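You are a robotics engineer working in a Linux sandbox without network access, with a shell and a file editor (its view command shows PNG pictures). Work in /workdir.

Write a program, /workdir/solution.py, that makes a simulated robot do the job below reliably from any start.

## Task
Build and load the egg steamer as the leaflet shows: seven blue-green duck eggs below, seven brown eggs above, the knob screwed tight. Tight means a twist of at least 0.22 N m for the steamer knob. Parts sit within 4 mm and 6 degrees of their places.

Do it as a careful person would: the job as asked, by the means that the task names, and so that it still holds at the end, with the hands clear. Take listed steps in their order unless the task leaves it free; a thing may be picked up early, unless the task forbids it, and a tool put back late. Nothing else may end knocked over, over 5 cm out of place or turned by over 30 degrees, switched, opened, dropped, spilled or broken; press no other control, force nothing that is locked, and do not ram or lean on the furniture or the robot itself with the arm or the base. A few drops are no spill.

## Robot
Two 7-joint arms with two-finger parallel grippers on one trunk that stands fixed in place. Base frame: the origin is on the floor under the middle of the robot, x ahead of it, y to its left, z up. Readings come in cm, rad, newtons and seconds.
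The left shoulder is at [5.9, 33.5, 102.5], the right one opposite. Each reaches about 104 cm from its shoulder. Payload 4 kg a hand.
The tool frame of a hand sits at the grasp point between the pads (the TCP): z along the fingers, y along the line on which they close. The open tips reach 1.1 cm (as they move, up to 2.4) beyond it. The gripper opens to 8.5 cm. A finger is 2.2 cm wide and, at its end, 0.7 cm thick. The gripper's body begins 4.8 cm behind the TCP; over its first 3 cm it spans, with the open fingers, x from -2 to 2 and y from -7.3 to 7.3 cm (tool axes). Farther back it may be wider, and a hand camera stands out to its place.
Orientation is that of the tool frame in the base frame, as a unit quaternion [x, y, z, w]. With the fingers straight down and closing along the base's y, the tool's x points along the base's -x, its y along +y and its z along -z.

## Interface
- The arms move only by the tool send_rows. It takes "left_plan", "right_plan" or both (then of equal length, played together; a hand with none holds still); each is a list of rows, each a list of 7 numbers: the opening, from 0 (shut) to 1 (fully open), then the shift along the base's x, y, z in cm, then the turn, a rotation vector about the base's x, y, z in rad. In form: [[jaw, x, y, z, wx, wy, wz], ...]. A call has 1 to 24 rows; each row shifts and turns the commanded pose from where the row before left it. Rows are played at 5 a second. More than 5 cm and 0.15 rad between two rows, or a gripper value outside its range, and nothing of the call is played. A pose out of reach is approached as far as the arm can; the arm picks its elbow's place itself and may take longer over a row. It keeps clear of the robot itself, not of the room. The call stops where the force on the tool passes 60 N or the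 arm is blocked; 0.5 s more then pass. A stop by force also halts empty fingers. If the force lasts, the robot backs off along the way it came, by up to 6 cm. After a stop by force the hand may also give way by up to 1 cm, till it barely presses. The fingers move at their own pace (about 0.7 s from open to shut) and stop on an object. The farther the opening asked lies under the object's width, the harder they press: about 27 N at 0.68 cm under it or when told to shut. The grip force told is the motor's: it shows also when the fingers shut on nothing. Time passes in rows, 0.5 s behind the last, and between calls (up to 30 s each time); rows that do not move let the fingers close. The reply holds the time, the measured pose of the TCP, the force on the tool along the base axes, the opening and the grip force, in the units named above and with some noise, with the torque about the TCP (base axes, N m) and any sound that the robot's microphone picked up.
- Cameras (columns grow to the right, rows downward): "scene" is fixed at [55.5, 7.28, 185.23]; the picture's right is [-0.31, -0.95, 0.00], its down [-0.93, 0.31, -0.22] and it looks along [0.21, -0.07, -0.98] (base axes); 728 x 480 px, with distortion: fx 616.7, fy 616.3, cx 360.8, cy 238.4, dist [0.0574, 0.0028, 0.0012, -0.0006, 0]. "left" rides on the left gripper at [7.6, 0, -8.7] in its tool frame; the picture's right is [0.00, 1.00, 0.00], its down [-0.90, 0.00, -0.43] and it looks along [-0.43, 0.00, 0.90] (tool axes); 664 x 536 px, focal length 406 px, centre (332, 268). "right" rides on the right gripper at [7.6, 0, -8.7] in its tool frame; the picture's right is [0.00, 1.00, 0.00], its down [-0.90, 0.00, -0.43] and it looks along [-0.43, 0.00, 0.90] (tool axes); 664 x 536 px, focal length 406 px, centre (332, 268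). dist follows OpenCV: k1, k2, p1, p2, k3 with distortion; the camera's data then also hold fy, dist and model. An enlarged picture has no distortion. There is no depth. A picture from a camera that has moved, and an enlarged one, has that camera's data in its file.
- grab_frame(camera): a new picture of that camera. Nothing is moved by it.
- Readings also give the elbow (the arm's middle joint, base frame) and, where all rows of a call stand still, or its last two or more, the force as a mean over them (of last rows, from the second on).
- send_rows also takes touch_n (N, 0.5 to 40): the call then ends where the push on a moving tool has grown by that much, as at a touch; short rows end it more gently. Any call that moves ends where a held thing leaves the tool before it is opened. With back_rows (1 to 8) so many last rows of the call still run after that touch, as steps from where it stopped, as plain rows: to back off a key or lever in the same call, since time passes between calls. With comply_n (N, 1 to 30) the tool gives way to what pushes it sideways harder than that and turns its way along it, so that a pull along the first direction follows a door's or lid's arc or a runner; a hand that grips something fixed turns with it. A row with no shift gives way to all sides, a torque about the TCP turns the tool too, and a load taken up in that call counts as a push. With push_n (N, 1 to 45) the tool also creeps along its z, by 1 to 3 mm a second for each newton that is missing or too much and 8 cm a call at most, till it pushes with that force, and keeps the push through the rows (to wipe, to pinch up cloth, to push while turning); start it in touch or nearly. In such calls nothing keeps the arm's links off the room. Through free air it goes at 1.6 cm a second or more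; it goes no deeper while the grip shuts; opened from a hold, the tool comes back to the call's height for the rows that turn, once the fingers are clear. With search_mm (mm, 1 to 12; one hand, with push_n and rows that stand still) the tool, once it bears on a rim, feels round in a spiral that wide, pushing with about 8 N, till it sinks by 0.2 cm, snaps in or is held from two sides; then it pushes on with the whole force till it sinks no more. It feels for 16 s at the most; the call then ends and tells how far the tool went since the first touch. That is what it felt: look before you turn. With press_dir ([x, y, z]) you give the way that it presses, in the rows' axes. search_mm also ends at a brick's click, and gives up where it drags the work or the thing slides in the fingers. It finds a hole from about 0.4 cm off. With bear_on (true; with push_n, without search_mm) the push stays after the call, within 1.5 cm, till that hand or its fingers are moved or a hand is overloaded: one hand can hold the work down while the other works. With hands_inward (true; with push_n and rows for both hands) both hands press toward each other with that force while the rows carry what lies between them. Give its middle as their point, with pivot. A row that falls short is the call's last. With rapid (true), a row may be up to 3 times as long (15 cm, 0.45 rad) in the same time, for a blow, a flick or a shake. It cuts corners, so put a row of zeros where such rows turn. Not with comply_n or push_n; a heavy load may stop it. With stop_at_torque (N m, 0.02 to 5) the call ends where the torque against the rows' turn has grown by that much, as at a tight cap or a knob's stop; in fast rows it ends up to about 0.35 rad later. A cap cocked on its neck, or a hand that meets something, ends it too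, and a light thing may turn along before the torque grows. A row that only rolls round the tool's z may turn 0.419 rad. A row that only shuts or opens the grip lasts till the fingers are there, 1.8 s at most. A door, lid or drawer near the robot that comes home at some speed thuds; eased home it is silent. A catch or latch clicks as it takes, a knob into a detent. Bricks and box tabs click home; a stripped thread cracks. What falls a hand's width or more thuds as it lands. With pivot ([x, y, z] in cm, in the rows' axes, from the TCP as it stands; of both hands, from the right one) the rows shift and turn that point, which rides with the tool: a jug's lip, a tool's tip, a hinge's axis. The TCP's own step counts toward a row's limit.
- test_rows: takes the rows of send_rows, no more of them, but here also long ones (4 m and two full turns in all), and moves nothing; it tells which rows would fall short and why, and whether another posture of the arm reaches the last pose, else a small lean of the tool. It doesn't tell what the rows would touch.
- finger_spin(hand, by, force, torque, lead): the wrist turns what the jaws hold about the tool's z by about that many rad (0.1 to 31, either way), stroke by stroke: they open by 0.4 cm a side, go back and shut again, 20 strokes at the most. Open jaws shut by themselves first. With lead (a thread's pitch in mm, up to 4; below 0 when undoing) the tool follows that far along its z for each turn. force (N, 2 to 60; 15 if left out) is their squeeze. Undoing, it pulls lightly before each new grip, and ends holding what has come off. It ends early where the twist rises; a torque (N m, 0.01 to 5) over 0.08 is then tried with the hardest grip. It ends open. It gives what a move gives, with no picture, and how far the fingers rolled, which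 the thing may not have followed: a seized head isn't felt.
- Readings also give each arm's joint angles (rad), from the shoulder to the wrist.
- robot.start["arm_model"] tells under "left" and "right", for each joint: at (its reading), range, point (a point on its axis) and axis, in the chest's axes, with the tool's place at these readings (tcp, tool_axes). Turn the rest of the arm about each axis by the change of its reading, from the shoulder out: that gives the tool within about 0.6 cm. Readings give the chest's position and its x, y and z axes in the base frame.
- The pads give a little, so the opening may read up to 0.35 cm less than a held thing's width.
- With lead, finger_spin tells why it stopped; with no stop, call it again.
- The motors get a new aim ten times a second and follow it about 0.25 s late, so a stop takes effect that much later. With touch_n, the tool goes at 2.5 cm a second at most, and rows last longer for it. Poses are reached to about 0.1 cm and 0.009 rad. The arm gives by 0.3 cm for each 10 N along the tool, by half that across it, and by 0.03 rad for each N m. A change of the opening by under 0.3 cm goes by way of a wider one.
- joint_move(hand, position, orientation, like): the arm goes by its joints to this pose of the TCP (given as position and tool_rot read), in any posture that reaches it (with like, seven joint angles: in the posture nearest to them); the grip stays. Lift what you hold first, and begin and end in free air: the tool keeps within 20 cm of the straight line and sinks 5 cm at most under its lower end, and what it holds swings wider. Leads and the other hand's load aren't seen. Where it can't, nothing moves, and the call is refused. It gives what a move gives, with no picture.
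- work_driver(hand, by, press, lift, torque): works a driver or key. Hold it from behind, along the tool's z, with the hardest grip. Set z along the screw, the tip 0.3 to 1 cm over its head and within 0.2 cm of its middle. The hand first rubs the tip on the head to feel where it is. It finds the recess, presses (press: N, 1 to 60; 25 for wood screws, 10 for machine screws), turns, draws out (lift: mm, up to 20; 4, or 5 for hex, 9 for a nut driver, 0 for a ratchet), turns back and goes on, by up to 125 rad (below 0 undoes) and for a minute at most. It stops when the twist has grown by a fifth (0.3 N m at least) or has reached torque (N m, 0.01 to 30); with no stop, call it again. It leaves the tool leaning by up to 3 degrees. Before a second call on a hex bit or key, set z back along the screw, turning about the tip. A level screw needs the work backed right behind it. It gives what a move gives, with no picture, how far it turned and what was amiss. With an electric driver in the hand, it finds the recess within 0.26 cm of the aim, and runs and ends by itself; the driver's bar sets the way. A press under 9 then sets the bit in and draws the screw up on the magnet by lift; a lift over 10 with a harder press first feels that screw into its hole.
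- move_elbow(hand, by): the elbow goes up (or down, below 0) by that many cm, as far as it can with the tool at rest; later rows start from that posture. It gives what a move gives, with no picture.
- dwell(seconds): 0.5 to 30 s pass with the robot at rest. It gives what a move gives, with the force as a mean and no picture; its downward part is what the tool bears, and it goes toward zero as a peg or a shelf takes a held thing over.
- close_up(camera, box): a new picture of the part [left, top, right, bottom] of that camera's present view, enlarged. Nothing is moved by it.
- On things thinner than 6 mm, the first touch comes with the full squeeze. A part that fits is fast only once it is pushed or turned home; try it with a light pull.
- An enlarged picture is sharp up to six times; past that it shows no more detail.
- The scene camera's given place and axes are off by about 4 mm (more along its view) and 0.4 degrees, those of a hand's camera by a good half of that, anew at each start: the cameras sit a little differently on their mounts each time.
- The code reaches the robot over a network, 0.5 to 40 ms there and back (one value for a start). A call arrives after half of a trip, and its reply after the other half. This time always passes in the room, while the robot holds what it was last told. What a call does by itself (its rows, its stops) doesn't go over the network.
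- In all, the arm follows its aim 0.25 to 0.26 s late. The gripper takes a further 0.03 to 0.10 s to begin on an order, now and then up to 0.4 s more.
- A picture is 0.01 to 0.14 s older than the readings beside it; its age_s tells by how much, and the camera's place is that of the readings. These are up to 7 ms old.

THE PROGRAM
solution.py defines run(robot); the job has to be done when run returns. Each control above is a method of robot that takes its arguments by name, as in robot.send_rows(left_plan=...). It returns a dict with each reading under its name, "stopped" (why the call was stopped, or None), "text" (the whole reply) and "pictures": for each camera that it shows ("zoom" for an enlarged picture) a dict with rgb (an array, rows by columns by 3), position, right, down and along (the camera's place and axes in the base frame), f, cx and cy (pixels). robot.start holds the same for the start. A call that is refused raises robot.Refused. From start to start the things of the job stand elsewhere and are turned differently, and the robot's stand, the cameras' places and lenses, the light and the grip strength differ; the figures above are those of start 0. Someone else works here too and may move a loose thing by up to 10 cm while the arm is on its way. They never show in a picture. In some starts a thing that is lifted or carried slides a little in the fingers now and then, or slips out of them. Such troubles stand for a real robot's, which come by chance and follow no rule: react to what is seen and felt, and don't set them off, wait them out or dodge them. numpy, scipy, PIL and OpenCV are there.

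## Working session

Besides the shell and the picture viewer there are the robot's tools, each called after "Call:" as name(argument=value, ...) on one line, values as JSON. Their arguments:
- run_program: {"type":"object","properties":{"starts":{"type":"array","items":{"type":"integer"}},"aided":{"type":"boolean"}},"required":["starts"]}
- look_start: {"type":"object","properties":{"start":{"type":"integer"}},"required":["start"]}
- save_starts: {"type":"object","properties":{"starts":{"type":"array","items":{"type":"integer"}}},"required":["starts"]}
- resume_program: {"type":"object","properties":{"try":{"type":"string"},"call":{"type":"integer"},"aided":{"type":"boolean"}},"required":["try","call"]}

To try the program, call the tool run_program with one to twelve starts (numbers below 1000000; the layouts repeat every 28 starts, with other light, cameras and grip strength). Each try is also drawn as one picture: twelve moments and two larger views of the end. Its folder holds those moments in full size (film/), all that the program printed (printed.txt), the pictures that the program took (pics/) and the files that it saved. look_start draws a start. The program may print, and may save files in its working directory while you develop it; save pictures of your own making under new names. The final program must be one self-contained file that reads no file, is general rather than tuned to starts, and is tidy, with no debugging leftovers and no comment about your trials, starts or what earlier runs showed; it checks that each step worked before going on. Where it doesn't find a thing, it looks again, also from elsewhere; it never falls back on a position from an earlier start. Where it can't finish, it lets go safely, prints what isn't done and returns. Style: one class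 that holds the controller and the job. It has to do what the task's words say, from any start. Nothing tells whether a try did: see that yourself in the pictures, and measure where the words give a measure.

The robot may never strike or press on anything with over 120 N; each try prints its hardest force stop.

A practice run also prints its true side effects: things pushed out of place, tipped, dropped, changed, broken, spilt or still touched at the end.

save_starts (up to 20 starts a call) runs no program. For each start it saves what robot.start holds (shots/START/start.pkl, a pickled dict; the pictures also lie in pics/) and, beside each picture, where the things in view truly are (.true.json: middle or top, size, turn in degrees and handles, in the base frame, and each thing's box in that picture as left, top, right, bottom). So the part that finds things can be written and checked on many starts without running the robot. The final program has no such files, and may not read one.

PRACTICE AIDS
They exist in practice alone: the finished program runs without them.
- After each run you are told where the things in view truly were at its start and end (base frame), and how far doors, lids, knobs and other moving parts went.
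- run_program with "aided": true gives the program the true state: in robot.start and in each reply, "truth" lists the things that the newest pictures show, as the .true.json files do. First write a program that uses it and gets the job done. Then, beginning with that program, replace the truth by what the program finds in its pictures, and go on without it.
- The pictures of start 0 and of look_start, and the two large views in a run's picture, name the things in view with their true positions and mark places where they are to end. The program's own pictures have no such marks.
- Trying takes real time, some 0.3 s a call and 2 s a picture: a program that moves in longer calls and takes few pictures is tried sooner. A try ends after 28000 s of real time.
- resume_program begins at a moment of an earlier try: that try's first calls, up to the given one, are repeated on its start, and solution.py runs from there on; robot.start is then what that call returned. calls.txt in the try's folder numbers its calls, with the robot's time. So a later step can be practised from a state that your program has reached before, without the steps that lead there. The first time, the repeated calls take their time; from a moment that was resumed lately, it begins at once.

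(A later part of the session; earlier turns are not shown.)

```bash
cd /workdir && cat src/d_motion.py src/e_looking.py
```

```text
class EggSteamer:
    """Controls both arms and does the job. A step that fails raises RuntimeError."""

    def __init__(self, robot):
        self.robot = robot
        self.state = dict(robot.start)
        self.aim = {hand: self.pose(hand) for hand in SIDES}
        self.jaw = dict.fromkeys(SIDES, OPEN)
        self.shoulder = {hand: np.add(robot.start['chest position'],
                                      robot.start['arm_model'][hand]['point'][1]) for hand in SIDES}
        self.cameras = {hand: carried(make_view(robot.start['pictures'][hand]),
                                      (-position @ rotation, rotation.T))
                        for hand, (position, rotation) in self.aim.items()}
        self.mounts = {hand: np.zeros(6) for hand in SIDES}
        self.wound = dict.fromkeys(SIDES, 0.)
        self.stack, self.loose, self.room = [], [], np.zeros(MAP.shape[:2])
        self.bounds = dict.fromkeys(SIDES, PARKED['left'][1] + 15)
        self.calibrated = self.surveyed = self.tight = False
        self.hand, self.held, self.source = 'left', None, None

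    # ------------------------------------------------------------ moving

    def call(self, control, **arguments):
        self.state.update(getattr(self.robot, control)(**arguments))

    def pose(self, hand):
        return (np.array(self.state[hand + '_position']),
                Rotation.from_quat(self.state[hand + '_tool_rot']).as_matrix())

    def plan(self, poses):
        """The rows that take the working hand through the poses, as a control's argument."""
        legs = zip([self.aim[self.hand], *poses], poses)
        return {self.hand + '_plan': [
            np.r_[self.jaw[self.hand] / OPEN, b[0] - a[0], turn_between(a[1], b[1])].tolist()
            for a, b in legs]}

    def move(self, *path, step=4., **guard):
        """Moves the working hand along a path; tells whether a guard stopped it on the way."""
        poses = paced([self.aim[self.hand], *path], step)
        for first in range(0, len(poses), 24):
            part = poses[first:first + 24]
            self.call('send_rows', **self.plan(part), **guard)
            reached = self.pose(self.hand)
            astray = (np.linalg.norm(reached[0] - part[-1][0]) > 1
                      or np.linalg.norm(turn_between(reached[1], part[-1][1])) > .1)
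            gave_way = self.state['stopped'] or astray or 'comply_n' in guard
            self.aim[self.hand] = reached if gave_way else part[-1]
            self.check_hold()
            if self.state['stopped'] and guard:
                return True
            if self.state['stopped'] or astray:
                raise RuntimeError(f'the {self.hand} hand did not get where it was sent')
        return False

    def grip(self, width):
        self.jaw[self.hand] = np.clip(width, 0, OPEN)
        self.call('send_rows', **self.plan([self.aim[self.hand]]))

    def check_hold(self):
        if self.held and abs(self.state[self.hand + '_gripper_width'] + .1
                             - grip_width(self.held)) > .3:
            raise RuntimeError(f'the {self.held.kind} is not properly in the fingers')

    def things(self):
        return self.loose + self.stack + [egg for part in self.stack for egg in eggs_of(part)]

    def clearance(self, poses, balls, without=None):
        """For each pose and each ball that rides on the tool, the gap to the nearest thing."""
        balls = at_poses(balls, poses)
        gap = np.min([balls[:, 2] - TABLE_HEIGHT + .2, self.bounds['left'] - balls[:, 1],
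                      self.bounds['right'] + balls[:, 1]], axis=0) - balls[:, 3]
        for thing in self.things():
            if thing is not without:
                gap = np.minimum(gap, gaps(balls, thing))
        return gap.reshape(len(poses), -1)

    def rating(self, hand, poses, jaw, without=None, margin=.05):
        """The cost of working through these poses; infinite if they are too tight or too far."""
        effort = max(strain(self.shoulder[hand], pose) for pose in poses)
        if effort > 1:
            return np.inf
        gap = self.clearance(poses, hand_balls(jaw), without)
        crowding = np.exp(-gap.min(0).clip(0) / .3).sum() + 4 * np.exp(-gap.min() / .15)
        return effort + crowding if gap.min() > margin else np.inf

    def routes(self, goal):
        """Clear ways for the working hand to a pose, the best first."""
        start, balls, rated = self.aim[self.hand], hand_balls(self.jaw[self.hand]), []
        if self.held:
            balls = np.vstack([balls, balls_of(self.held)])
        least = min(self.clearance([start, goal], balls).min() - .1, .8)
        for lift, pull in product((0, 3, 6, 10, 15, 21), (0, 7, 14)):
            path = arch(start, goal, lift, pull, self.wound[self.hand])
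            gap = self.clearance(path, balls).min(1)
            effort = max(strain(self.shoulder[self.hand], pose) for pose in path)
            if gap.min() > least:
                tight = np.sum(np.maximum(2.5 - gap, 0) ** 2)
                rated.append((tight + 8 * max(effort - .6, 0) + (lift + pull) / 5, path))
        return [path for _, path in sorted(rated, key=lambda pair: pair[0])]

    def elbow_run(self, path):
        """How many poses of a path can be passed before the elbow swings too far out or down."""
        hand, chest = self.hand, np.array(self.state['chest position'])
        elbows = chest + list(elbow_track(self.robot.start['arm_model'][hand],
                                          self.state[hand + '_joint angles'],
                                          [(position - chest, frame) for position, frame in path]))
        excess = np.maximum(SIDES[hand] * elbows[:, 1] + ELBOW_RADIUS - self.bounds[hand],
                            TABLE_HEIGHT + 26 - elbows[:, 2])
        return np.append(excess > max(excess[0] + .5, 0), True).argmax()

    def follow(self, path):
        """Moves along a path, and raises the elbow where needed; tells whether it got through."""
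        while path:
            if self.elbow_run(path) < len(path):
                self.call('move_elbow', hand=self.hand, by=25)
            count = self.elbow_run(path)
            if count < min(3, len(path)):
                return False
            self.move(*path[:count])
            path = path[count:]
        return True

    def travel(self, goal):
        """Brings the working hand to a pose past all things; tells whether there was a way."""
        for path in self.routes(goal)[:3]:
            if 'short' not in self.robot.test_rows(**self.plan(path[1::2]))['text']:
                if not self.follow(path):
                    return False
                self.wound[self.hand] = tool_angles(goal[1])[0]
                position, rotation = self.pose(self.hand)
                self.aim[self.hand] = ((position + goal[0]) / 2,
                                       turn(turn_between(goal[1], rotation) / 2) @ goal[1])
                return True
        return False

    def is_parked(self, hand):
        return np.linalg.norm(self.pose(hand)[0] - PARKED[hand]) < 1

    def twist_of(self, hand):
        """How far an arm's posture is from the easy one (rad)."""
        return np.abs(np.subtract(self.state[hand + '_joint angles'], EASY_JOINTS)).max()

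    def untwist(self, pose):
        """Brings the working hand to a pose by its joints; tells whether the arm found a way."""
        try:
            self.call('joint_move', hand=self.hand, position=pose[0].tolist(), like=EASY_JOINTS,
                      orientation=Rotation.from_matrix(pose[1]).as_quat().tolist())
        except self.robot.Refused:
            return False
        self.aim[self.hand], self.wound[self.hand] = self.pose(self.hand), 0.
        return True

    def park(self, hand):
        """Takes a hand out of the way, into an easy posture."""
        self.hand, goal = hand, (PARKED[hand], tool_frame(0, 0))
        x, _, z = self.aim[hand][0]
        if not self.is_parked(hand) and (x > 50 or z < 100) and not self.travel(goal):
            self.move(raised(self.aim[hand], max(104 - z, 0)))
        if (self.twist_of(hand) > 1 or not self.is_parked(hand)) and not self.untwist(goal):
            straight = PARKED[hand] + [14, 0, 8], tool_frame(10 * SIDES[hand], 55)
            self.travel(straight)
            self.untwist(straight)
            if not (self.travel(goal) or self.untwist(goal)):
                raise RuntimeError(f'the {hand} hand cannot be parked')

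    def go_to_best(self, options):
        """Travels to the cheapest option that can be reached, if need be from a fresh posture."""
        options = sorted((option for option in options if option.cost < np.inf),
                         key=lambda option: option.cost)
        for afresh, option in product((False, True), options[:8]):
            for hand in SIDES:
                twisted = not self.held and self.twist_of(hand) > 1.9
                if (afresh or twisted or hand != option.hand) and not self.is_parked(hand):
                    self.park(hand)
            self.hand = option.hand
            self.jaw[self.hand] = getattr(option, 'jaw', self.jaw[self.hand])
            if self.travel(option.pose):
                return option
        raise RuntimeError('no pose for this step can be reached')
    # ------------------------------------------------------------ looking

    def camera_at(self, hand, pose):
        """Place and axes of a hand's camera at a pose, with that hand's own blind spots."""
        width = grip_width(self.held) if self.held else self.jaw[hand]
        return carried(changed(self.cameras[hand], blockers=hand_balls(width)), pose)

    def look(self, balls=None):
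        """A new view from the working hand: the whole of it, or the part that shows the balls."""
        self.call('dwell', seconds=.5)
        expected = self.camera_at(self.hand, self.pose(self.hand))
        box = np.array([(0, 0), expected.size])
        if balls is not None:
            pixels = project(expected, balls[:, :3])
            margin = (balls[:, 3].max() + 3) * pixels_per_cm(expected, balls[:, :3].mean(0))
            part = np.clip([pixels.min(0) - margin, pixels.max(0) + margin], *box)
            box = part if np.ptp(part, axis=0).min() > 50 else box
        self.call('close_up', camera=self.hand, box=box.astype(int).flatten().tolist())
        view = make_view(self.state['pictures']['zoom'], expected.blockers)
        return remounted(view, self.mounts[self.hand])

    def past_others(self, view, thing):
        """The view with blind spots for all that may hide a part of this thing."""
        others = self.things() + ([in_room(self.held, self.pose(self.hand))] if self.held else [])
        balls = [balls_of(other) - [0, 0, 0, .25] for other in others
                 if other.kind not in ('foot', 'board', 'unknown') and apart(other.middle, thing.middle) < 25
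                 and np.linalg.norm(other.middle - thing.middle) > .01]
        return changed(view, blockers=np.vstack([view.blockers, *balls]))

    def find(self, thing, view, span, spins=(0,), freedom=RESTING, least=.5):
        """A thing as the view shows it, near where it is expected."""
        found = locate(thing, self.past_others(view, thing), span, spins, freedom)
        if found.score < least:
            raise RuntimeError(f'the {thing.kind} is not where it was expected')
        return found

    def view_of(self, thing, distance, tilts, hands=SIDES, roll=0, earlier=None):
        """Looks at a thing from where it shows well, and from well beside an earlier view."""
        options = []
        for hand, offset, tilt in product(hands, range(-60, 61, 20), tilts):
            azimuth = bearing(thing.middle - self.shoulder[hand]) + offset
            rotation = tool_frame(azimuth, tilt) @ spin(roll)
            camera = remounted(self.camera_at(hand, (np.zeros(3), rotation)), self.mounts[hand])
            pose = thing.middle - camera.eye - distance * camera.axes[:, 2], rotation
            gap = self.clearance([pose], hand_balls(self.jaw[hand])).min()
            effort = strain(self.shoulder[hand], pose)
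            if gap > 1.5 and effort < 1:
                view = self.past_others(self.camera_at(hand, pose), thing)
                seen = in_sight(view, outline(thing, view.eye)[:, :3]).mean()
                alike = view.axes[:, 2] @ unit(thing.middle - earlier.eye) if earlier else 0
                cost = (effort - 3 * seen + abs(offset) / 200 + abs(tilt - tilts[0]) / 60
                        + .5 * self.is_parked(hand) + 8 * max(alike - .75, 0))
                options.append(SimpleNamespace(cost=cost, hand=hand, pose=pose))
        self.go_to_best(options)
        return self.look(None if distance > 35 else balls_of(thing))

    def calibrate(self):
        """Finds how each camera sits on its mount, from its views of the plates."""
        plates = [thing for thing in self.loose if thing.kind == 'plate']
        for hand in SIDES:
            plate = min(plates, key=lambda thing: apart(thing.middle, self.shoulder[hand]))
            views = [self.view_of(plate, 30, tilts, [hand], roll)
                     for tilts, roll in (((35, 25), 45), ((58, 48), 0), ((35, 25), -45))]
            rough = locate(plate, views[1], 2.5, (-3, 0, 3))
            x = fit(lambda x: [(remounted(view, x[:6]), moved(rough, x[6:])) for view in views],
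                    np.r_[MOUNTING, RESTING], [.9, .6, .4, .25, .15, .1, .1])
            if min(agreement(remounted(view, x[:6]), moved(rough, x[6:]), .05)[0]
                   for view in views) < .65:
                raise RuntimeError('the plate moved while it was looked at')
            self.mounts[hand] += x[:6]
            vars(plate).update(vars(moved(rough, x[6:])))

    def overviews(self):
        """Lists of views of the table: first its two halves from high up, then nearer views."""
        halves = []
        for hand in sorted(SIDES, key=lambda hand: hand != self.hand):
            self.go_to_best([SimpleNamespace(cost=0, hand=hand, jaw=OPEN,
                                             pose=(LOOKOUT[hand], tool_frame(0, 45)))])
            halves.append(self.look())
        self.room = depth_in(np.any([colour_masks(view, TABLE_HEIGHT)['table'] for view in halves], 0))
        for hand, side in SIDES.items():
            edge = np.max(side * MAP[self.room > 2][:, 1], initial=0) + 2
            self.bounds[hand] = max(self.bounds[hand], edge + OVERHANG)
        yield halves
        for spot in ((62, 0), (64, 30), (64, -30), (82, 25), (82, -25), (78, 0)):
            yield [self.view_of(resting('plate', spot), 42, (40, 30, 55))]

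    def note(self, found):
        """Keeps the things found, unless a clearer sighting or the steamer is in the same place."""
        def same(a, b):
            if a.kind in FLAT or b.kind in FLAT:
                return a.kind == b.kind
            return apart(a.middle, b.middle) < min(a.radius, b.radius, 5)

        for thing in found:
            if not (any(same(thing, part) for part in self.stack)
                    or any(same(thing, other) and other.score > thing.score for other in self.loose)):
                self.loose = [other for other in self.loose if not same(thing, other)] + [thing]

    def missing(self, kinds):
        return [kind for kind in kinds if self.to_do().count(kind)
                > sum(thing.kind == kind for thing in self.loose)]

    def top_disc(self):
        return [part for part in self.stack if part.kind in ('foot', 'plate')][-1]

    def shift_steamer(self, shift):
        for part in self.stack:
            part.middle = part.middle + shift * [1, 1, 0]

    def find_steamer(self, views):
        """Finds the foot, or the plate that covers it; tells whether it showed."""
        disc = self.top_disc() if self.stack else resting('foot', (0, 0))
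        sightings = [changed(found, view=view) for view in views for found in find_discs(view, disc)
                     if found.score > .6 and is_framed(view, found)
                     and (not self.stack or apart(found.middle, disc.middle) < 14)]
        if not sightings:
            return False
        found = best_of(sightings)
        self.stack = self.stack or [disc, resting('rod', disc.middle)]
        self.shift_steamer(found.middle - disc.middle)
        disc.frame = found.frame
        if disc is self.stack[-1]:
            self.count_eggs(disc, found.view)
        return True

    def count_eggs(self, plate, view):
        """Takes from a view which holes of the top plate hold an egg."""
        kind = 'duck egg' if plate is self.stack[3] else 'hen egg'
        eggs = [egg_in(plate, index, kind) for index in range(7)]
        mask = colour_masks(view, eggs[0].middle[2] + 1)[EGG_COLOUR[kind]]
        plate.eggs = {index: kind for index, egg in enumerate(eggs)
                      if mask[np.linalg.norm(MAP - egg.middle[:2], axis=-1) < 1.3].mean() > .4}

    def find_large_things(self, view):
        self.note(find_plates(view))
        masks = colour_masks(view, SPECK_HEIGHT)
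        for kind in ('red tray', 'blue tray'):
            self.note(find_flat(view, kind, masks[kind]))
        trays = [thing for thing in self.loose if 'tray' in thing.kind]
        brown = colour_masks(view, TABLE_HEIGHT + FLAT['board'][2])['brown']
        for tray in trays:
            brown &= ~covered(outline(tray, view.eye))
        self.note(find_flat(view, 'board', brown))
        masks = colour_masks(view, TABLE_HEIGHT + 3.6)
        for kind, colour in EGG_COLOUR.items():
            self.note(egg for egg in find_eggs(view, kind, masks[colour], trays)
                      if not self.stack or apart(egg.middle, self.stack[0].middle) > 11)

    def find_small_parts(self, views):
        """Looks closely at the specks in the views, one by one, till no small part is missing."""
        tried = []
        while self.missing(SMALL_PARTS) and len(tried) < 8:
            specks = [resting('unknown', point) for view in views
                      for point in find_specks(view, self.things())]
            self.loose += specks
            for speck in specks:
                if all(apart(speck.middle, other.middle) > 2 for other in tried):
                    break
            else:
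                speck = None
            part = speck and self.read_part(speck)
            self.loose = [thing for thing in self.loose if thing.kind != 'unknown']
            if not speck:
                return
            self.loose += [part] * bool(part)
            tried += [speck] * (not part)

    def read_part(self, speck):
        """The small part that two close views show at a speck, or None."""
        known = [thing for thing in self.loose if thing.kind in SMALL_PARTS]

        def close_view(thing, earlier=None):
            view = self.view_of(thing, 23, (65, 50, 35), earlier=earlier)
            return reduce(wiped, known, self.past_others(view, thing))

        first = close_view(speck)
        readings = readings_of(first, speck.middle, self.missing(SMALL_PARTS))[:5]
        if not readings:
            return None
        views = first, close_view(changed(speck, middle=(speck.middle + readings[0].middle) / 2), first)
        parts = [triangulated(part, views) for part in readings]
        parts = [part for part in parts if part.score > .48 and part.middle[2] > TABLE_HEIGHT + .6
                 and all(gaps(balls_of(part), other).min() > -.3 for other in known)]
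        return best_of(parts) if parts else None

    def survey(self, kinds):
        """Finds the steamer and the things of these kinds anew, looking on till none is missing."""
        steamer_seen, self.loose = False, []
        for views in self.overviews():
            steamer_seen = steamer_seen or self.find_steamer(views)
            for view in views:
                self.find_large_things(view)
            if set(self.missing(kinds)) & set(SMALL_PARTS):
                self.find_small_parts(views[::-1])
            if steamer_seen and not self.missing(kinds):
                return
        raise RuntimeError('not found: ' + ', '.join(self.missing(kinds) or ['the steamer']))
```

```bash
cd /workdir && cat -n src/f_job.py
```

```text
     1	    # ------------------------------------------------------------ handling
     2	
     3	    def grasps(self, thing, hands, tilts, depths, margin=.05):
     4	        """Ways to grip a thing with its axis at one of these tilts to the fingers."""
     5	        options = []
     6	        spares = (.9,) if thing.kind in EGG_IN_TRAY else (1.6, .9)
     7	        for hand, tilt, depth, spare in product(hands, tilts, depths, spares):
     8	            if is_lying(thing):
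     9	                hold = gripped(thing, tilt, min(depth, thing.radius - .15))
    10	                ends = [thing] if thing.kind in EGG_IN_TRAY else [thing, flipped(thing)]
    11	                ways = [(end, -UP) for end in ends]
    12	            else:
    13	                hold = gripped(thing, tilt, depth)
    14	                natural = bearing(thing.middle - self.shoulder[hand])
    15	                ways = [(thing, heading(natural + offset)) for offset in range(-72, 73, 12)]
    16	            for seen_as, forward in ways:
    17	                pose = holding_pose(hold, thing.middle, forward, seen_as.frame[:, 2])
    18	                poses = [backed(pose, back) for back in (0, 1.5, 3.5, HOVER)] + [raised(pose, 4)]
    19	                jaw = grip_width(thing) + spare
    20	                cost = (self.rating(hand, poses, jaw, thing, margin) + .3 * tilts.index(tilt)
    21	                        - 1.5 * depth - .5 * spare + .2 * self.is_parked(hand))
    22	                options.append(SimpleNamespace(
    23	                    cost=cost, hand=hand, jaw=jaw, pose=backed(pose, HOVER), thing=thing,
    24	                    seen_as=seen_as, hold=hold, forward=forward))
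    25	        return options
    26	
    27	    def approach(self, pose, thing):
    28	        """Slides the open fingers round a thing."""
    29	        self.move(backed(pose, HOVER - 1.5), pose, step=.5, touch_n=4)
    30	        if np.linalg.norm(self.pose(self.hand)[0] - pose[0]) > .4:
    31	            raise RuntimeError(f'the fingers met something on their way to the {thing.kind}')
    32	
    33	    def pick(self, options):
    34	        """Takes up a thing by the best of these grasps, after a last look at it."""
    35	        grasp = self.go_to_best(options)
    36	        view = self.look(balls_of(grasp.thing))
    37	        thing = self.find(grasp.seen_as, view, 1.2, (0, -4, 4))
    38	        pose = holding_pose(grasp.hold, thing.middle, grasp.forward, thing.frame[:, 2])
    39	        self.approach(pose, thing)
    40	        self.grip(grip_width(thing) - GRIPS[thing.kind][2])
    41	        self.loose = [other for other in self.loose if other is not grasp.thing]
    42	        self.held, self.source = in_tool(thing, self.pose(self.hand)), pose
    43	        self.held.middle[1] = 0
    44	        self.check_hold()
    45	        self.move(raised(pose, 3), step=1.5)
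    46	
    47	    def in_hand(self):
    48	        return in_room(self.held, self.pose(self.hand))
    49	
    50	    def review_hold(self, view):
    51	        """Takes from a view how the held thing really sits in the fingers."""
    52	        thing = self.in_hand()
    53	        found = locate(thing, self.past_others(view, thing), .5, freedom=IN_HAND)
    54	        if found.score > .55:
    55	            self.held = in_tool(found, self.pose(self.hand))
    56	
    57	    def lower(self, height, step, **guard):
    58	        """Lowers the held thing's bottom to that height; tells whether it touched before."""
    59	        pose = self.aim[self.hand]
    60	        drop = bottom(in_room(self.held, pose)) - height
    61	        return drop > 0 and self.move(raised(pose, -drop), step=step, **guard)
    62	
    63	    def draw_back(self, jaw):
    64	        self.grip(jaw)
    65	        pose = self.aim[self.hand]
    66	        self.move(backed(pose, 3), raised(backed(pose, HOVER), 1.5), step=2.5)
    67	
    68	    def let_go(self, spare):
    69	        """Opens the fingers by spare, draws back and returns the thing as it was left."""
    70	        thing, self.held = self.in_hand(), None
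    71	        self.draw_back(grip_width(thing) + spare)
    72	        return thing
    73	
    74	    def put_down(self, places):
    75	        """Sets the held thing down at the best of the places: pairs of a cost and a tool pose."""
    76	        pose = self.go_to_best([SimpleNamespace(cost=cost, hand=self.hand, pose=raised(pose, 3))
    77	                                for cost, pose in places]).pose
    78	        self.move(raised(pose, -2.5), raised(pose, -3.1), step=.3, touch_n=3)
    79	        self.loose.append(self.let_go(.9))
    80	
    81	    def free_places(self):
    82	        """Places on the open table for the held thing, turned as it was when it was taken."""
    83	        thing, places = in_room(self.held, self.source), []
    84	        height = TABLE_HEIGHT + (thing.radius if is_lying(thing) else thing.height / 2)
    85	        spots, room = map_at(height)[::8, ::8].reshape(-1, 3), self.room[::8, ::8].flatten()
    86	        for other in self.things():
    87	            room = np.minimum(room, gaps(np.c_[spots, np.zeros(len(spots))], other))
    88	        for spot, space in zip(spots[room > 3.5], room[room > 3.5]):
    89	            pose = self.source[0] + spot - thing.middle, self.source[1]
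    90	            effort = strain(self.shoulder[self.hand], pose)
    91	            if effort < .8:
    92	                places.append((2 * effort + apart(spot, thing.middle) / 30 - min(space, 7) / 2, pose))
    93	        return places
    94	
    95	    # ------------------------------------------------------------ the job
    96	
    97	    def lift_off_rod(self):
    98	        rise = top(self.stack[1]) + 2 - bottom(self.in_hand())
    99	        self.move(raised(self.aim[self.hand], max(rise, 0)), step=1)
   100	
   101	    def start_on_rod(self, seat, depth, turns):
   102	        """Gets the held part's bore over the rod's tip and that deep onto it."""
   103	        rod, jaw = self.stack[1], grip_width(self.held)
   104	        for _ in range(3):
   105	            tip = along(rod, rod.height / 2 + self.held.height / 2)
   106	            options = []
   107	            for offset in turns:
   108	                forward = heading(bearing(tip - self.shoulder[self.hand]) + offset)
   109	                pose = holding_pose(self.held, tip, forward)
   110	                way = [raised(pose, z) for z in np.linspace(1.2, seat - top(rod), 8)]
   111	                beside = pose[0] + 1.2 * UP - (self.held.radius + 6) * forward, pose[1]
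   112	                options.append(SimpleNamespace(
   113	                    cost=self.rating(self.hand, way, jaw + 1.4, rod) + abs(offset - turns[0]) / 60,
   114	                    hand=self.hand, pose=beside, forward=forward))
   115	            forward = self.go_to_best(options).forward
   116	            self.review_hold(self.look(balls_of(self.in_hand())))
   117	            view = self.look(balls_of(rod)[-6:])
   118	            self.shift_steamer(self.find(rod, view, 1.3).middle - rod.middle)
   119	            pose = holding_pose(self.held, along(rod, rod.height / 2 + self.held.height / 2), forward)
   120	            self.move(raised(pose, 1.1), raised(pose, .6), step=2.5)
   121	            for _ in range(2):
   122	                if self.lower(top(rod) - depth - 1.2, .3, touch_n=2.5):
   123	                    self.call('send_rows', **self.plan([self.aim[self.hand]] * 3), push_n=4,
   124	                              search_mm=3, press_dir=[0, 0, -1])
   125	                    self.aim[self.hand] = self.pose(self.hand)
   126	                if bottom(self.in_hand()) < top(rod) - depth:
   127	                    return
   128	            self.lift_off_rod()
   129	        raise RuntimeError(f'the {self.held.kind} does not go onto the rod')
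   130	
   131	    def seat_height(self):
   132	        return TABLE_HEIGHT + FOOT_FLOOR + sum(part.height for part in self.stack[2:])
   133	
   134	    def take_part(self, kind):
   135	        """Picks a part up ready for the rod; one that is hemmed in goes to a free spot first."""
   136	        part = max((thing for thing in self.loose if thing.kind == kind),
   137	                   key=lambda thing: thing.middle[1])
   138	        options = self.grasps(part, SIDES, *GRIPS[kind][:2], margin=.35)
   139	        if min(option.cost for option in options) == np.inf:
   140	            tilts = (90, 75, 60) if is_lying(part) else (30, 15, 0, 52, 68)
   141	            self.pick(self.grasps(part, SIDES, tilts, (1.1, .7)))
   142	            self.put_down(self.free_places())
   143	            options = self.grasps(self.loose[-1], SIDES, *GRIPS[kind][:2])
   144	        self.pick(options)
   145	
   146	    def thread(self, kind):
   147	        """Slides a spacer, plate or sleeve down the rod onto what is there."""
   148	        seat = self.seat_height()
   149	        self.take_part(kind)
   150	        self.start_on_rod(seat, 2, (0, -15, 15, -30, 30))
   151	        for _ in range(5):
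   152	            if not self.lower(seat + .45, .8, touch_n=7, comply_n=1.2):
   153	                break
   154	        for _ in range(3):
   155	            self.lower(seat - .6, .15, touch_n=3.5)
   156	            if bottom(self.in_hand()) < seat + .25:
   157	                break
   158	        if abs(bottom(self.in_hand()) - seat) > .45:
   159	            raise RuntimeError(f'the {kind} does not reach its seat')
   160	        part = self.let_go(1.4)
   161	        middle = *self.stack[1].middle[:2], seat + part.height / 2
   162	        self.stack.append(make_thing(kind, middle, spin(bearing(part.frame[:, 0]))))
   163	
   164	    def review_plate(self, plate, view, least=.5):
   165	        found = self.find(plate, view, .8, range(-24, 25, 3), ROCKING, least)
   166	        self.shift_steamer(found.middle - plate.middle)
   167	        plate.frame = found.frame
   168	
   169	    def load_egg(self, kind):
   170	        """Stands an egg in the near hole of the top plate and turns the next hole near with it."""
   171	        plate, lower_plate = self.top_disc(), self.stack[3]
   172	        eggs = [thing for thing in self.loose if thing.kind == kind]
   173	        if not plate.eggs:
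   174	            plate.loader = 'left' if eggs[0].middle[1] > plate.middle[1] else 'right'
   175	        hand, last = plate.loader, len(plate.eggs) == 6
   176	        if last and plate is not lower_plate:
   177	            near = min(eggs_of(lower_plate), key=lambda egg: apart(egg.middle, self.shoulder[hand]))
   178	            self.face(near, 26, (78, 70), [hand])
   179	            self.review_plate(lower_plate, self.look(balls_of(lower_plate)), .3)
   180	        tilts, depths, _ = GRIPS[kind]
   181	        self.pick([grasp for egg in eggs
   182	                   for grasp in self.grasps(egg, [hand], tilts, depths[-1:] if last else depths)])
   183	
   184	        home = bearing(plate.middle - self.shoulder[hand]) - 10 * SIDES[hand]
   185	
   186	        def inward(index):
   187	            return bearing(plate.middle - hole(plate, index))
   188	
   189	        def seated(offset):
   190	            egg = egg_in(plate, index, kind)
   191	            return holding_pose(self.held, egg.middle, heading(inward(index) + offset),
   192	                                egg.frame[:, 2])
   193	
   194	        index = min(set(range(7)) - set(plate.eggs), key=lambda k: abs(wrap(inward(k) - home)))
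   195	        options = []
   196	        for offset in range(-25, 26, 5):
   197	            pose = seated(offset)
   198	            cost = self.rating(hand, [pose, backed(pose, 2), raised(pose, 3)], grip_width(self.held) + .5)
   199	            options.append(SimpleNamespace(
   200	                cost=cost + abs(offset + 15 * SIDES[hand]) / 100, hand=hand, offset=offset,
   201	                pose=(pose[0] + 6.5 * UP - 5 * heading(inward(index)), pose[1])))
   202	        offset = self.go_to_best(options).offset
   203	        view = self.look()
   204	        self.review_plate(plate, view)
   205	        self.review_hold(view)
   206	        pose = seated(offset)
   207	        self.move(raised(pose, 5.5), raised(pose, 3), step=2.5)
   208	        if self.move(raised(pose, .45), step=.5, touch_n=4):
   209	            raise RuntimeError(f'the {kind} does not go into its hole')
   210	        if not last:
   211	            angle = wrap(home - inward(index)) + SIDES[hand] * HOLE_ANGLE
   212	        else:
   213	            angle = wrap(bearing(lower_plate.frame[:, 0]) - bearing(plate.frame[:, 0]), HOLE_ANGLE)
   214	        if abs(angle) > 1:
   215	            angles = [*np.linspace(0, angle + HOLE_PLAY * np.sign(angle), 9)[1:], angle]
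   216	            if self.move(*[swung(raised(pose, .45), plate.middle, a) for a in angles],
   217	                         step=2, touch_n=7):
   218	                angle = wrap(bearing(plate.middle - self.in_hand().middle) - inward(index))
   219	            plate.frame = spin(angle) @ plate.frame
   220	        self.lower(bottom(egg_in(plate, index, kind)) - .05, .15, touch_n=3)
   221	        plate.eggs[index] = kind
   222	        self.let_go(.5)
   223	        egg = egg_in(plate, index, kind)
   224	        self.find(egg, self.look(balls_of(egg)), .4, freedom=IN_HAND)
   225	
   226	    def start_knob(self):
   227	        """Sets the knob on the rod and gives it a first twist to catch the thread."""
   228	        self.take_part('knob')
   229	        self.start_on_rod(self.seat_height(), .2, (35, 20, 0))
   230	        middle = self.in_hand().middle
   231	        self.stack.append(make_thing('knob', middle))
   232	        pose, self.held = self.aim[self.hand], None
   233	        angle = bearing(middle - self.shoulder[self.hand]) - 35 - tool_angles(pose[1])[0]
   234	        self.move(*[swung(pose, middle, a) for a in np.linspace(0, angle, 9)[1:]], step=2,
   235	                  stop_at_torque=RUNNING_TORQUE)
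   236	        self.draw_back(grip_width(self.stack[-1]) + 1.4)
   237	
   238	    def tighten_knob(self):
   239	        """Runs the knob down stroke by stroke, and tightens it with a slow, firm one."""
   240	        knob, width = self.stack[-1], grip_width(self.stack[-1])
   241	        seated = self.seat_height() - knob.height / 2
   242	        hold = gripped(knob, 50, 1.9)
   243	        hold.middle += .5 * hold.frame[:, 2]
   244	
   245	        def pose_at(hand, angle):
   246	            return holding_pose(hold, knob.middle,
   247	                                heading(bearing(knob.middle - self.shoulder[hand]) + angle))
   248	
   249	        def angle_now():
   250	            return (tool_angles(self.aim[hand][1])[0]
   251	                    - bearing(knob.middle - self.shoulder[hand]))
   252	
   253	        def turn_to(angle, **options):
   254	            return self.move(*[pose_at(hand, a) for a in np.linspace(angle_now(), angle, 13)[1:]],
   255	                             **options)
   256	
   257	        def regrip(angle, jaw):
   258	            self.grip(width + .9)
   259	            turn_to(angle)
   260	            self.grip(jaw)
   261	            if abs(self.state[hand + '_gripper_width'] - width) > .35:
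   262	                raise RuntimeError('the knob is not properly in the fingers')
   263	
   264	        def cinch():
   265	            """Turns on by small steps in the hardest grip; tells whether the knob is tight."""
   266	            regrip(20, 0)
   267	            twists = []
   268	            while angle_now() > -25 and max(twists, default=0) < TIGHT_TORQUE + .1:
   269	                turn_to(angle_now() - 3)
   270	                twists.append(self.resistance(knob))
   271	            return max(twists) > TIGHT_TORQUE + .03
   272	
   273	        hand = self.go_to_best([
   274	            SimpleNamespace(cost=self.rating(hand, [pose_at(hand, 20)], width + .9, knob),
   275	                            hand=hand, jaw=width + 1.4, pose=backed(pose_at(hand, 0), HOVER))
   276	            for hand in SIDES]).hand
   277	        found = self.find(knob, self.look(balls_of(knob)), 1.3)
   278	        self.shift_steamer(found.middle - knob.middle)
   279	        self.approach(pose_at(hand, 0), knob)
   280	        reach = max([20] + [angle for angle in range(25, 56, 5)
   281	                            if strain(self.shoulder[hand], pose_at(hand, angle)) < .8])
   282	        for _ in range(3200 // (2 * reach)):
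   283	            regrip(reach, width - .55)
   284	            firm = turn_to(-reach, stop_at_torque=RUNNING_TORQUE)
   285	            drop = THREAD_PITCH * (reach - angle_now()) / 360
   286	            knob.middle[2] = max(knob.middle[2] - drop, seated)
   287	            if (firm and knob.middle[2] < seated + .4 or knob.middle[2] == seated) and cinch():
   288	                self.tight = True
   289	                return self.draw_back(width + 1.4)
   290	        raise RuntimeError('the knob does not get tight')
   291	
   292	    def resistance(self, knob):
   293	        """The steady torque about its axis with which the knob resists being turned further."""
   294	        lever, torques = (self.pose(self.hand)[0] - knob.middle) / 100, []
   295	        for _ in range(2):
   296	            self.call('dwell', seconds=.6)
   297	            torques.append(self.state[self.hand + '_wrist_torque'][2]
   298	                           + np.cross(lever, self.state[self.hand + '_wrist_force'])[2])
   299	        return np.mean(torques)
   300	
   301	    def make_safe(self):
   302	        """After a step has failed: sets down what is still held and lifts the hand clear."""
   303	        hand = self.hand
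   304	        self.aim[hand] = self.pose(hand)
   305	        if self.held and self.state[hand + '_gripper_width'] > grip_width(self.held) - .35:
   306	            if apart(self.in_hand().middle, self.stack[1].middle) < 1.5:
   307	                self.lift_off_rod()
   308	            elif apart(self.aim[hand][0], self.source[0]) > 1:
   309	                self.move(raised(self.aim[hand], 4), step=1.5)
   310	            self.put_down([(-9, self.source)] + self.free_places() * (self.held.radius < 2))
   311	        self.held = None
   312	        self.grip(self.state[hand + '_gripper_width'] + .8)
   313	        self.move(backed(self.aim[hand], 4), step=1.5)
   314	
   315	    def to_do(self):
   316	        return STEPS[sum(1 + len(part.eggs) for part in self.stack[2:]) + self.tight:]
   317	
   318	    def do_step(self):
   319	        if self.held:
   320	            self.make_safe()
   321	        if not self.calibrated:
   322	            self.survey(['plate'])
   323	            self.calibrate()
   324	            self.calibrated = True
   325	        if not self.surveyed:
   326	            self.survey(GRIPS)
   327	            self.surveyed = True
   328	        kind = self.to_do()[0]
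   329	        if kind in EGG_IN_TRAY:
   330	            return self.load_egg(kind)
   331	        self.park(self.hand)
   332	        if kind == 'knob':
   333	            self.start_knob()
   334	        elif kind == 'tightening':
   335	            self.tighten_knob()
   336	        else:
   337	            self.thread(kind)
   338	
   339	    def do_job(self):
   340	        setbacks = []
   341	        while self.to_do() and setbacks.count(len(self.to_do())) < 4:
   342	            try:
   343	                self.do_step()
   344	            except (RuntimeError, self.robot.Refused) as trouble:
   345	                print(f'Setback: {trouble}.')
   346	                setbacks.append(len(self.to_do()))
   347	                self.surveyed = False
   348	                with suppress(RuntimeError, self.robot.Refused):
   349	                    self.make_safe()
   350	        for hand in (self.hand, *SIDES):
   351	            with suppress(RuntimeError, self.robot.Refused):
   352	                self.park(hand)
   353	        print('Not done: ' + ', '.join(self.to_do()) if self.to_do() else 'The steamer is built.')
   354	
   355	
   356	def run(robot):
   357	    EggSteamer(robot).do_job()
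```

```bash
cd /workdir && cat src/z_dev.py; cat mk lg tr py; cat lib.py; cat tmp/t_v.py; cat src_022/e_looking.py | sed -n 1,140p
```

```text
# ======== development only ========
import pickle, time, os
np.set_printoptions(precision=2, suppress=True, linewidth=200)
_log = None
def log(*a):
    global _log
    _log = _log or open('log.txt', 'w')
    print(*a, file=_log, flush=True)
def wrapm(name, after=None, before=None):
    f = getattr(EggSteamer, name)
    def g(self, *a, **k):
        if before: before(self, *a, **k)
        r = f(self, *a, **k)
        if after: after(self, r, *a, **k)
        return r
    setattr(EggSteamer, name, g)
def lean(t): return round(float(np.degrees(np.arccos(min(1, abs(t.frame[2, 2]))))), 1)
def _call(self, r, control, **k):
    self.n = getattr(self, 'n', 0) + 1
    s, h = self.state, self.hand
    if control == 'dwell' and k['seconds'] == .5:
        d = np.linalg.norm(self.pose(h)[0] - self._p[0]), np.degrees(np.linalg.norm(turn_between(self.pose(h)[1], self._p[1])))
        if d[0] > .03 or d[1] > .08: log(f'  settled {d[0]:.2f} cm {d[1]:.2f} deg')
        return
    if control in ('close_up', 'grab_frame'): log(f"  t={s['t']} {control} {k.get('camera')}"); return
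    extra = {a: b for a, b in k.items() if not a.endswith('_plan') and a not in ('position', 'orientation', 'like')}
    n = len(k.get(h + '_plan', []))
    notes = [(l[:40] if 'touch_n' in k else l[:400]) for l in s['text'].split('\n') if not l.startswith(('t:', 'left_', 'right_', 'chest', 'truth', 'left joints', 'right joints'))]
    log(f"  t={s['t']} {control[:5]} {h[0]} n={n} {np.array(s[h+'_position'])} {tool_angles(self.pose(h)[1]).round()} F{s[h+'_wrist_force']} T{s[h+'_wrist_torque']} w{s[h+'_gripper_width']} g{s[h+'_grip_force']} q{np.round(s[h+'_joint angles'],1)} e{np.round(s[h+'_elbow'])}", extra or '', notes or '')
wrapm('call', _call, lambda self, *a, **k: setattr(self, '_p', self.pose(self.hand)))
def _look(self, view, camera, balls=None):
    self.nv = getattr(self, 'nv', 0) + 1
    if SAVE_VIEWS:
        pickle.dump(dict(view=changed(view, rgb=view.rgb.astype('u1'), shade=None, fields={}), loose=self.loose, stack=self.stack, held=self.held, pose=self.pose(self.hand), balls=balls, t=self.state['t']), open(f'v{self.nv:03d}.pkl', 'wb'))
    log(f'  view {self.nv}')
    if 'truth' in self.state and camera == 'scene' and balls is None: show_truth(self)
wrapm('look', _look)
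def show_truth(self, names=('',)):
    for t in self.state.get('truth') or []:
        if any(n in t['name'] for n in names): log('    T', t['name'], t['centre'], 'yaw', t['yaw'], 'tilt', t['tilt'])
_locate = locate
def locate(*a, **k):
    global LAST
    LAST = _locate(*a, **k); return LAST
def _find(self, found, thing, view, span, *a, **k):
    log(f'    find {thing.kind} score {found.score:.2f} at {found.middle} d {found.middle - thing.middle} turn {np.degrees(turn_between(thing.frame, found.frame))}')
wrapm('find', _find)
def _survey(self, r, kinds):
    log('survey', self.bounds, self.mounts)
    for t in self.stack + self.loose: log(f'    S {t.kind} {t.middle} yaw {bearing(t.frame[:, 2 if is_lying(t) else 0]):.0f} lean {lean(t)} score {t.score:.2f}')
wrapm('survey', _survey)
_readings = readings_of
def readings_of(view, point, kinds, boards):
    r = _readings(view, point, kinds, boards)
    log('    speck', point, [(p.kind, lean(p), round(float(p.middle[2]), 1), round(float(p.score), 2)) for p in sorted(r, key=lambda p: -p.score)[:4]])
    return r
wrapm('resistance', lambda self, r, k: log(f'    resist {r:.3f}'))
wrapm('travel', lambda self, r, goal: r or log('    NO WAY', self.hand, goal[0], tool_angles(goal[1])))
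SAVE_VIEWS = True
def _review(self, r, view):
    log(f'    hold {self.held.kind} {self._h0.middle} score {LAST.score:.2f} -> d {self.held.middle - self._h0.middle} turn {np.degrees(turn_between(self._h0.frame, self.held.frame))}')
wrapm('review_hold', _review, lambda self, view: setattr(self, '_h0', self.held))
def _best(self, o, options):
    if hasattr(o, 'hold'): log(f"    grasp {o.thing.kind} {o.hand} cost {o.cost:.2f} jaw {o.jaw:.1f} hold {o.hold.middle} tilt {np.degrees(np.arccos(-o.hold.frame[2,2])):.0f} of {sum(p.cost < np.inf for p in options)}")
    if hasattr(o, 'offset'): log(f"    offset {o.offset} cost {o.cost:.2f}")
wrapm('go_to_best', _best)
def _step(self, *a):
    k = len(STEPS) - len(self.to_do())
    log(f"STEP {self.to_do()[0]} {k} t={self.state['t']} wall={time.time() - T0:.0f} call={self.robot.count}")
    light = lambda v: changed(v, rgb=None, shade=None, fields={})
    d = dict(vars(self), robot=self.robot.count, state={a: b for a, b in self.state.items() if a not in ('pictures', 'truth')}, cameras={n: light(v) for n, v in self.cameras.items()})
    pickle.dump(d, open(f'state_{k}_{self.robot.count}.pkl', 'wb'))
    self._kind = self.to_do()[0]
    if k >= STOP_AT_STEP: raise SystemExit
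class Counting:
    def __init__(self, robot, count=0): self._r, self.count, self.start, self.Refused = robot, count, robot.start, robot.Refused
    def __getattr__(self, name):
        def f(**k):
            self.count += 1
            return getattr(self._r, name)(**k)
        return f
RESUME = None
STOP_AT_STEP = 99
def run(robot):
    if RESUME:
        import base64, zlib
        job = EggSteamer.__new__(EggSteamer); vars(job).update(pickle.loads(zlib.decompress(base64.b64decode(RESUME))))
        job.robot = Counting(robot, job.robot); job.state.update(robot.start)
    else: job = EggSteamer(Counting(robot))
    try: job.do_job()
    except SystemExit: print('stopped for development')
    log('END')
    if 'truth' in robot.start:
        job.call('grab_frame', camera='scene'); show_truth(job)
        if len(job.stack) > 6:
            for t in [job.stack[-1]] + eggs_of(job.stack[5])[::2]:
                c = project(job.cameras['scene'], t.middle); job.call('close_up', camera='scene', box=[int(v) for v in (*(c - 25), *(c + 25))]); show_truth(job, ('knob', 'hen', 'sleeve', 'plate'))
def _after(self, r, *a):
    if 'truth' in self.robot.start and self.to_do()[:1] != (self._kind,):
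        self.call('grab_frame', camera='scene'); show_truth(self)
for _n in ('thread', 'load_egg', 'start_knob', 'tighten_knob'): wrapm(_n, _after, _step)
def _safe(self):
    import traceback, sys
    log('TROUBLE', traceback.format_exc().strip().split('\n')[-1], 'last fit', LAST.kind, LAST.middle, round(float(LAST.score), 2), [f.name for f in traceback.extract_tb(sys.exc_info()[2]) if f.name != 'g'])
    if STOP_AT_TROUBLE: raise SystemExit
wrapm('make_safe', None, _safe)
T0 = time.time()
STOP_AT_TROUBLE = False
#!/bin/bash
cd /workdir; cat src/[a-w]_*.py src/z_dev.py "$@" > solution.py; python3 -c "import solution"; date
#!/bin/bash
# lg run step_regex [sed range] : compact log of a step (Q=1 keeps joints)
grep -v "^    S \|^    T \|close_up\|settled\|^survey" /workdir/runs/$1/log.txt | awk -v p="^STEP $2" '/^STEP/{on=($0~p)} on' | sed "s/send_ //; s/'stopped in row \([0-9]*\)[^]]\{0,22\}\([^]]*\)/STOP \1 \2/; s/ g[0-9.]* / /; s/  */ /g; s/[{}']//g" | { [ -n "$Q" ] && cat || sed 's/ q\[[^]]*\]//; s/ e\[[^]]*\]//'; } | cut -c1-${W:-190} | sed -n "${3:-1,60}p"
#!/bin/bash
# tr run before after : log lines round each trouble
grep -v "^    S \|^    T \|close_up\|^survey" /workdir/runs/$1/log.txt | sed "s/send_ //; s/'stopped in row \([0-9]*\)[^]]\{0,22\}\([^]]*\)/STOP \1 \2/; s/ g[0-9.]* / /; s/  */ /g; s/[{}']//g" | grep -B${2:-8} -A${3:-0} "^TROUBLE" | cut -c1-${4:-230}
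#!/bin/bash
PYTHONPATH=/workdir:$PYTHONPATH exec python3 "$@"
import glob,os,pickle,json,time
_here=os.path.dirname(os.path.abspath(__file__))
open(_here+'/tmp/all.py','w').write(''.join(open(_f).read() for _f in sorted(glob.glob(_here+'/src/[a-w]_*.py')))); exec(compile(open(_here+'/tmp/all.py').read(),_here+'/tmp/all.py','exec'))
np.set_printoptions(precision=2,suppress=True,linewidth=170)
from off import start_pic,start_truth
def load_pic(f):
    j=json.load(open(f[:-4]+'.json')); j['rgb']=cv2.imread(f)[...,::-1].copy(); return j
def overlay(view,things,scale=2,text=True):
    im=cv2.resize(np.clip(view.rgb,0,255).astype('u1')[...,::-1],None,fx=scale,fy=scale,interpolation=cv2.INTER_CUBIC)
    for t in things:
        _,px,_,seen=traced(view,t)
        for p,s in zip(px,seen):
            if s: cv2.circle(im,tuple(np.clip((p+.5)*scale*8-4,-1e5,1e5).astype(int).tolist()),8,(255,0,255),-1,cv2.LINE_AA,3)
        if text: cv2.putText(im,f'{t.kind[:5]} {t.score:.2f}',tuple(np.clip(project(view,t.middle)*scale,-1e5,1e5).astype(int).tolist()),0,.4,(0,255,255),1,cv2.LINE_AA)
    return im
def load_view(run,n):
    d=pickle.load(open(f'runs/{run}/v{n:03d}.pkl','rb')); v=d['view']; v.rgb=v.rgb.astype('f4'); v.shade=cv2.GaussianBlur(np.log(v.rgb+25),(0,0),.8); v.heeded=np.ones(v.rgb.shape[:2],'u1'); return SimpleNamespace(**d)
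def sheet(ims,cols,out='tmp/m1.png',w=620):
    ims=[cv2.resize(i,None,fx=min(w/i.shape[1],w*.81/i.shape[0]),fy=min(w/i.shape[1],w*.81/i.shape[0]),interpolation=cv2.INTER_AREA) for i in ims]
    h=max(i.shape[0] for i in ims); M=np.zeros((h*((len(ims)+cols-1)//cols),w*cols,3),'u1')
    for k,i in enumerate(ims): M[k//cols*h:k//cols*h+i.shape[0],k%cols*w:k%cols*w+i.shape[1]]=i
    cv2.imwrite(out,M)
from lib import *
import sys
ims=[]
for a in sys.argv[2:]:
    run,ns=a.split(':')
    for n in ns.split(','):
        d=load_view(run,int(n)); ims.append(overlay(d.view,[t for t in d.loose+d.stack+([in_room(d.held,d.pose)] if d.held else []) if t.kind!='unknown'],1,False))
sheet(ims,int(sys.argv[1]))
    # ------------------------------------------------------------ looking

    def camera_at(self, hand, pose):
        """Place and axes of a hand's camera at a pose, with that hand's own blind spots."""
        width = grip_width(self.held) if self.held else self.jaw[hand]
        return carried(changed(self.cameras[hand], blockers=hand_balls(width)), pose)

    def look(self, camera, balls=None):
        """A new view from a camera: the whole of it, or the part that shows the balls."""
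        self.call('dwell', seconds=.5)
        if camera in SIDES:
            expected = self.camera_at(camera, self.pose(camera))
        else:
            joints = [(self.shoulder[hand], self.state[hand + '_elbow'],
                       backed(self.pose(hand), WRIST_BACK)[0], self.pose(hand)[0]) for hand in SIDES]
            expected = changed(self.cameras[camera], blockers=np.vstack(
                [chain(a, b, 7.5, 8) for arm in joints for a, b in zip(arm, arm[1:])]))
        box = np.array([(0, 0), expected.size])
        if balls is not None:
            pixels = project(expected, balls[:, :3])
            margin = (balls[:, 3].max() + 3) * pixels_per_cm(expected, balls[:, :3].mean(0))
            part = np.clip([pixels.min(0) - margin, pixels.max(0) + margin], *box)
            box = part if np.ptp(part, axis=0).min() > 50 else box
        self.call('close_up', camera=camera, box=box.astype(int).flatten().tolist())
        view = make_view(self.state['pictures']['zoom'], expected.blockers)
        return remounted(view, self.mounts[camera])

    def past_others(self, view, thing):
        """The view with blind spots for all that may hide a part of this thing."""
        others = self.things() + ([in_room(self.held, self.pose(self.hand))] if self.held else [])
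        balls = [balls_of(other) - [0, 0, 0, .25] for other in others
                 if other.kind not in ('foot', 'board', 'unknown') and apart(other.middle, thing.middle) < 25
                 and np.linalg.norm(other.middle - thing.middle) > .01]
        return changed(view, blockers=np.vstack([view.blockers, *balls]))

    def find(self, thing, view, span, spins=(0,), freedom=RESTING, least=.5):
        """A thing as the view shows it, near where it is expected."""
        found = locate(thing, self.past_others(view, thing), span, spins, freedom)
        if found.score < least:
            raise RuntimeError(f'the {thing.kind} is not where it was expected')
        return found

    def face(self, thing, distance, tilts, hands=SIDES, roll=0):
        """Brings a hand's camera to where it sees a thing well."""
        options = []
        for hand, offset, tilt in product(hands, range(-60, 61, 20), tilts):
            azimuth = bearing(thing.middle - self.shoulder[hand]) + offset
            rotation = tool_frame(azimuth, tilt) @ spin(roll)
            camera = remounted(self.camera_at(hand, (np.zeros(3), rotation)), self.mounts[hand])
            pose = thing.middle - camera.eye - distance * camera.axes[:, 2], rotation
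            gap = self.clearance([pose], hand_balls(self.jaw[hand])).min()
            effort = strain(self.shoulder[hand], pose)
            if gap > 1.5 and effort < 1:
                view = self.past_others(self.camera_at(hand, pose), thing)
                seen = in_sight(view, outline(thing, view.eye)[:, :3]).mean()
                cost = (effort - 3 * seen + abs(offset) / 200 + abs(tilt - tilts[0]) / 60
                        + .5 * self.is_parked(hand))
                options.append(SimpleNamespace(cost=cost, hand=hand, pose=pose))
        self.go_to_best(options)

    def view_of(self, thing, *placing):
        self.face(thing, *placing)
        return self.look(self.hand, balls_of(thing))

    def calibrate(self):
        """Finds how each camera sits on its mount, from its views of the plates."""
        plates = [thing for thing in self.loose if thing.kind == 'plate']
        for hand in SIDES:
            plate = min(plates, key=lambda thing: apart(thing.middle, self.shoulder[hand]))
            views = [self.view_of(plate, 30, tilts, [hand], roll)
                     for tilts, roll in (((35, 25), 45), ((58, 48), 0), ((35, 25), -45))]
            rough = locate(plate, views[1], 2.5, (-3, 0, 3))
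            x = fit(lambda x: [(remounted(view, x[:6]), moved(rough, x[6:])) for view in views],
                    np.r_[MOUNTING, RESTING], [.9, .6, .4, .25, .15, .1, .1])
            if min(agreement(remounted(view, x[:6]), moved(rough, x[6:]), .05)[0]
                   for view in views) < .65:
                raise RuntimeError('the plate moved while it was looked at')
            self.mounts[hand] += x[:6]
            vars(plate).update(vars(moved(rough, x[6:])))
            self.park(hand)
        view = self.look('scene')
        self.mounts['scene'] += fit(lambda x: [(remounted(view, x), plate) for plate in plates],
                                    MOUNTING * 4, [1.5, 1, .7, .5, .3, .3])

    def overviews(self):
        """Views of the table: from the scene camera, then from the hands at several places."""
        for hand in (self.hand, *SIDES):
            self.park(hand)
        view = self.look('scene')
        self.table, self.room = table_top(view), depth_in(colour_masks(view, TABLE_HEIGHT)['table'])
        for hand, side in SIDES.items():
            edge = np.max(side * MAP[self.room > 2][:, 1], initial=0) + 2
            self.bounds[hand] = max(self.bounds[hand], edge + OVERHANG)
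        yield view
        for x, y in ((62, 22), (62, -22), (82, 25), (82, -25), (68, 0), (62, 45), (62, -45)):
            self.face(make_thing('plate', (x, y, TABLE_HEIGHT + 1)), 42, (40, 30, 55))
            yield self.look(self.hand)

    def note(self, found):
        """Keeps those of the things found that don't lie where another thing is known to be."""
        for thing in found:
            if not any(apart(thing.middle, other.middle) < min(thing.radius, other.radius, 5)
                       for other in self.loose + self.stack
                       if (other.kind in FLAT) == (thing.kind in FLAT) and other.kind != 'unknown'):
                self.loose.append(thing)

    def missing(self, kinds):
        return [kind for kind in kinds if self.to_do().count(kind)
                > sum(thing.kind == kind for thing in self.loose)]

    def top_disc(self):
        return [part for part in self.stack if part.kind in ('foot', 'plate')][-1]

    def shift_steamer(self, shift):
        for part in self.stack:
            part.middle = part.middle + shift * [1, 1, 0]

    def find_steamer(self, view):
        """Finds the foot, or the plate that covers it; tells whether it showed."""
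        if not self.stack:
            foot = make_thing('foot', (0, 0, TABLE_HEIGHT + ROUND['foot'][1] / 2))
            for foot in find_discs(view, foot)[:1]:
                rod = make_thing('rod', (*foot.middle[:2], TABLE_HEIGHT + ROUND['rod'][1] / 2))
                self.stack = [foot, rod]
            return bool(self.stack)
        disc = self.top_disc()
        for found in find_discs(view, disc):
            if apart(found.middle, disc.middle) < 14:
                self.shift_steamer(found.middle - disc.middle)
                disc.frame = found.frame
                if disc is self.stack[-1]:
                    self.count_eggs(disc, view)
                return True
        return False

    def count_eggs(self, plate, view):
        """Takes from a view which holes of the top plate hold an egg."""
        kind = 'duck egg' if plate is self.stack[3] else 'hen egg'
        eggs = [egg_in(plate, index, kind) for index in range(7)]
        mask = colour_masks(view, eggs[0].middle[2] + 1)[EGG_COLOUR[kind]]
```

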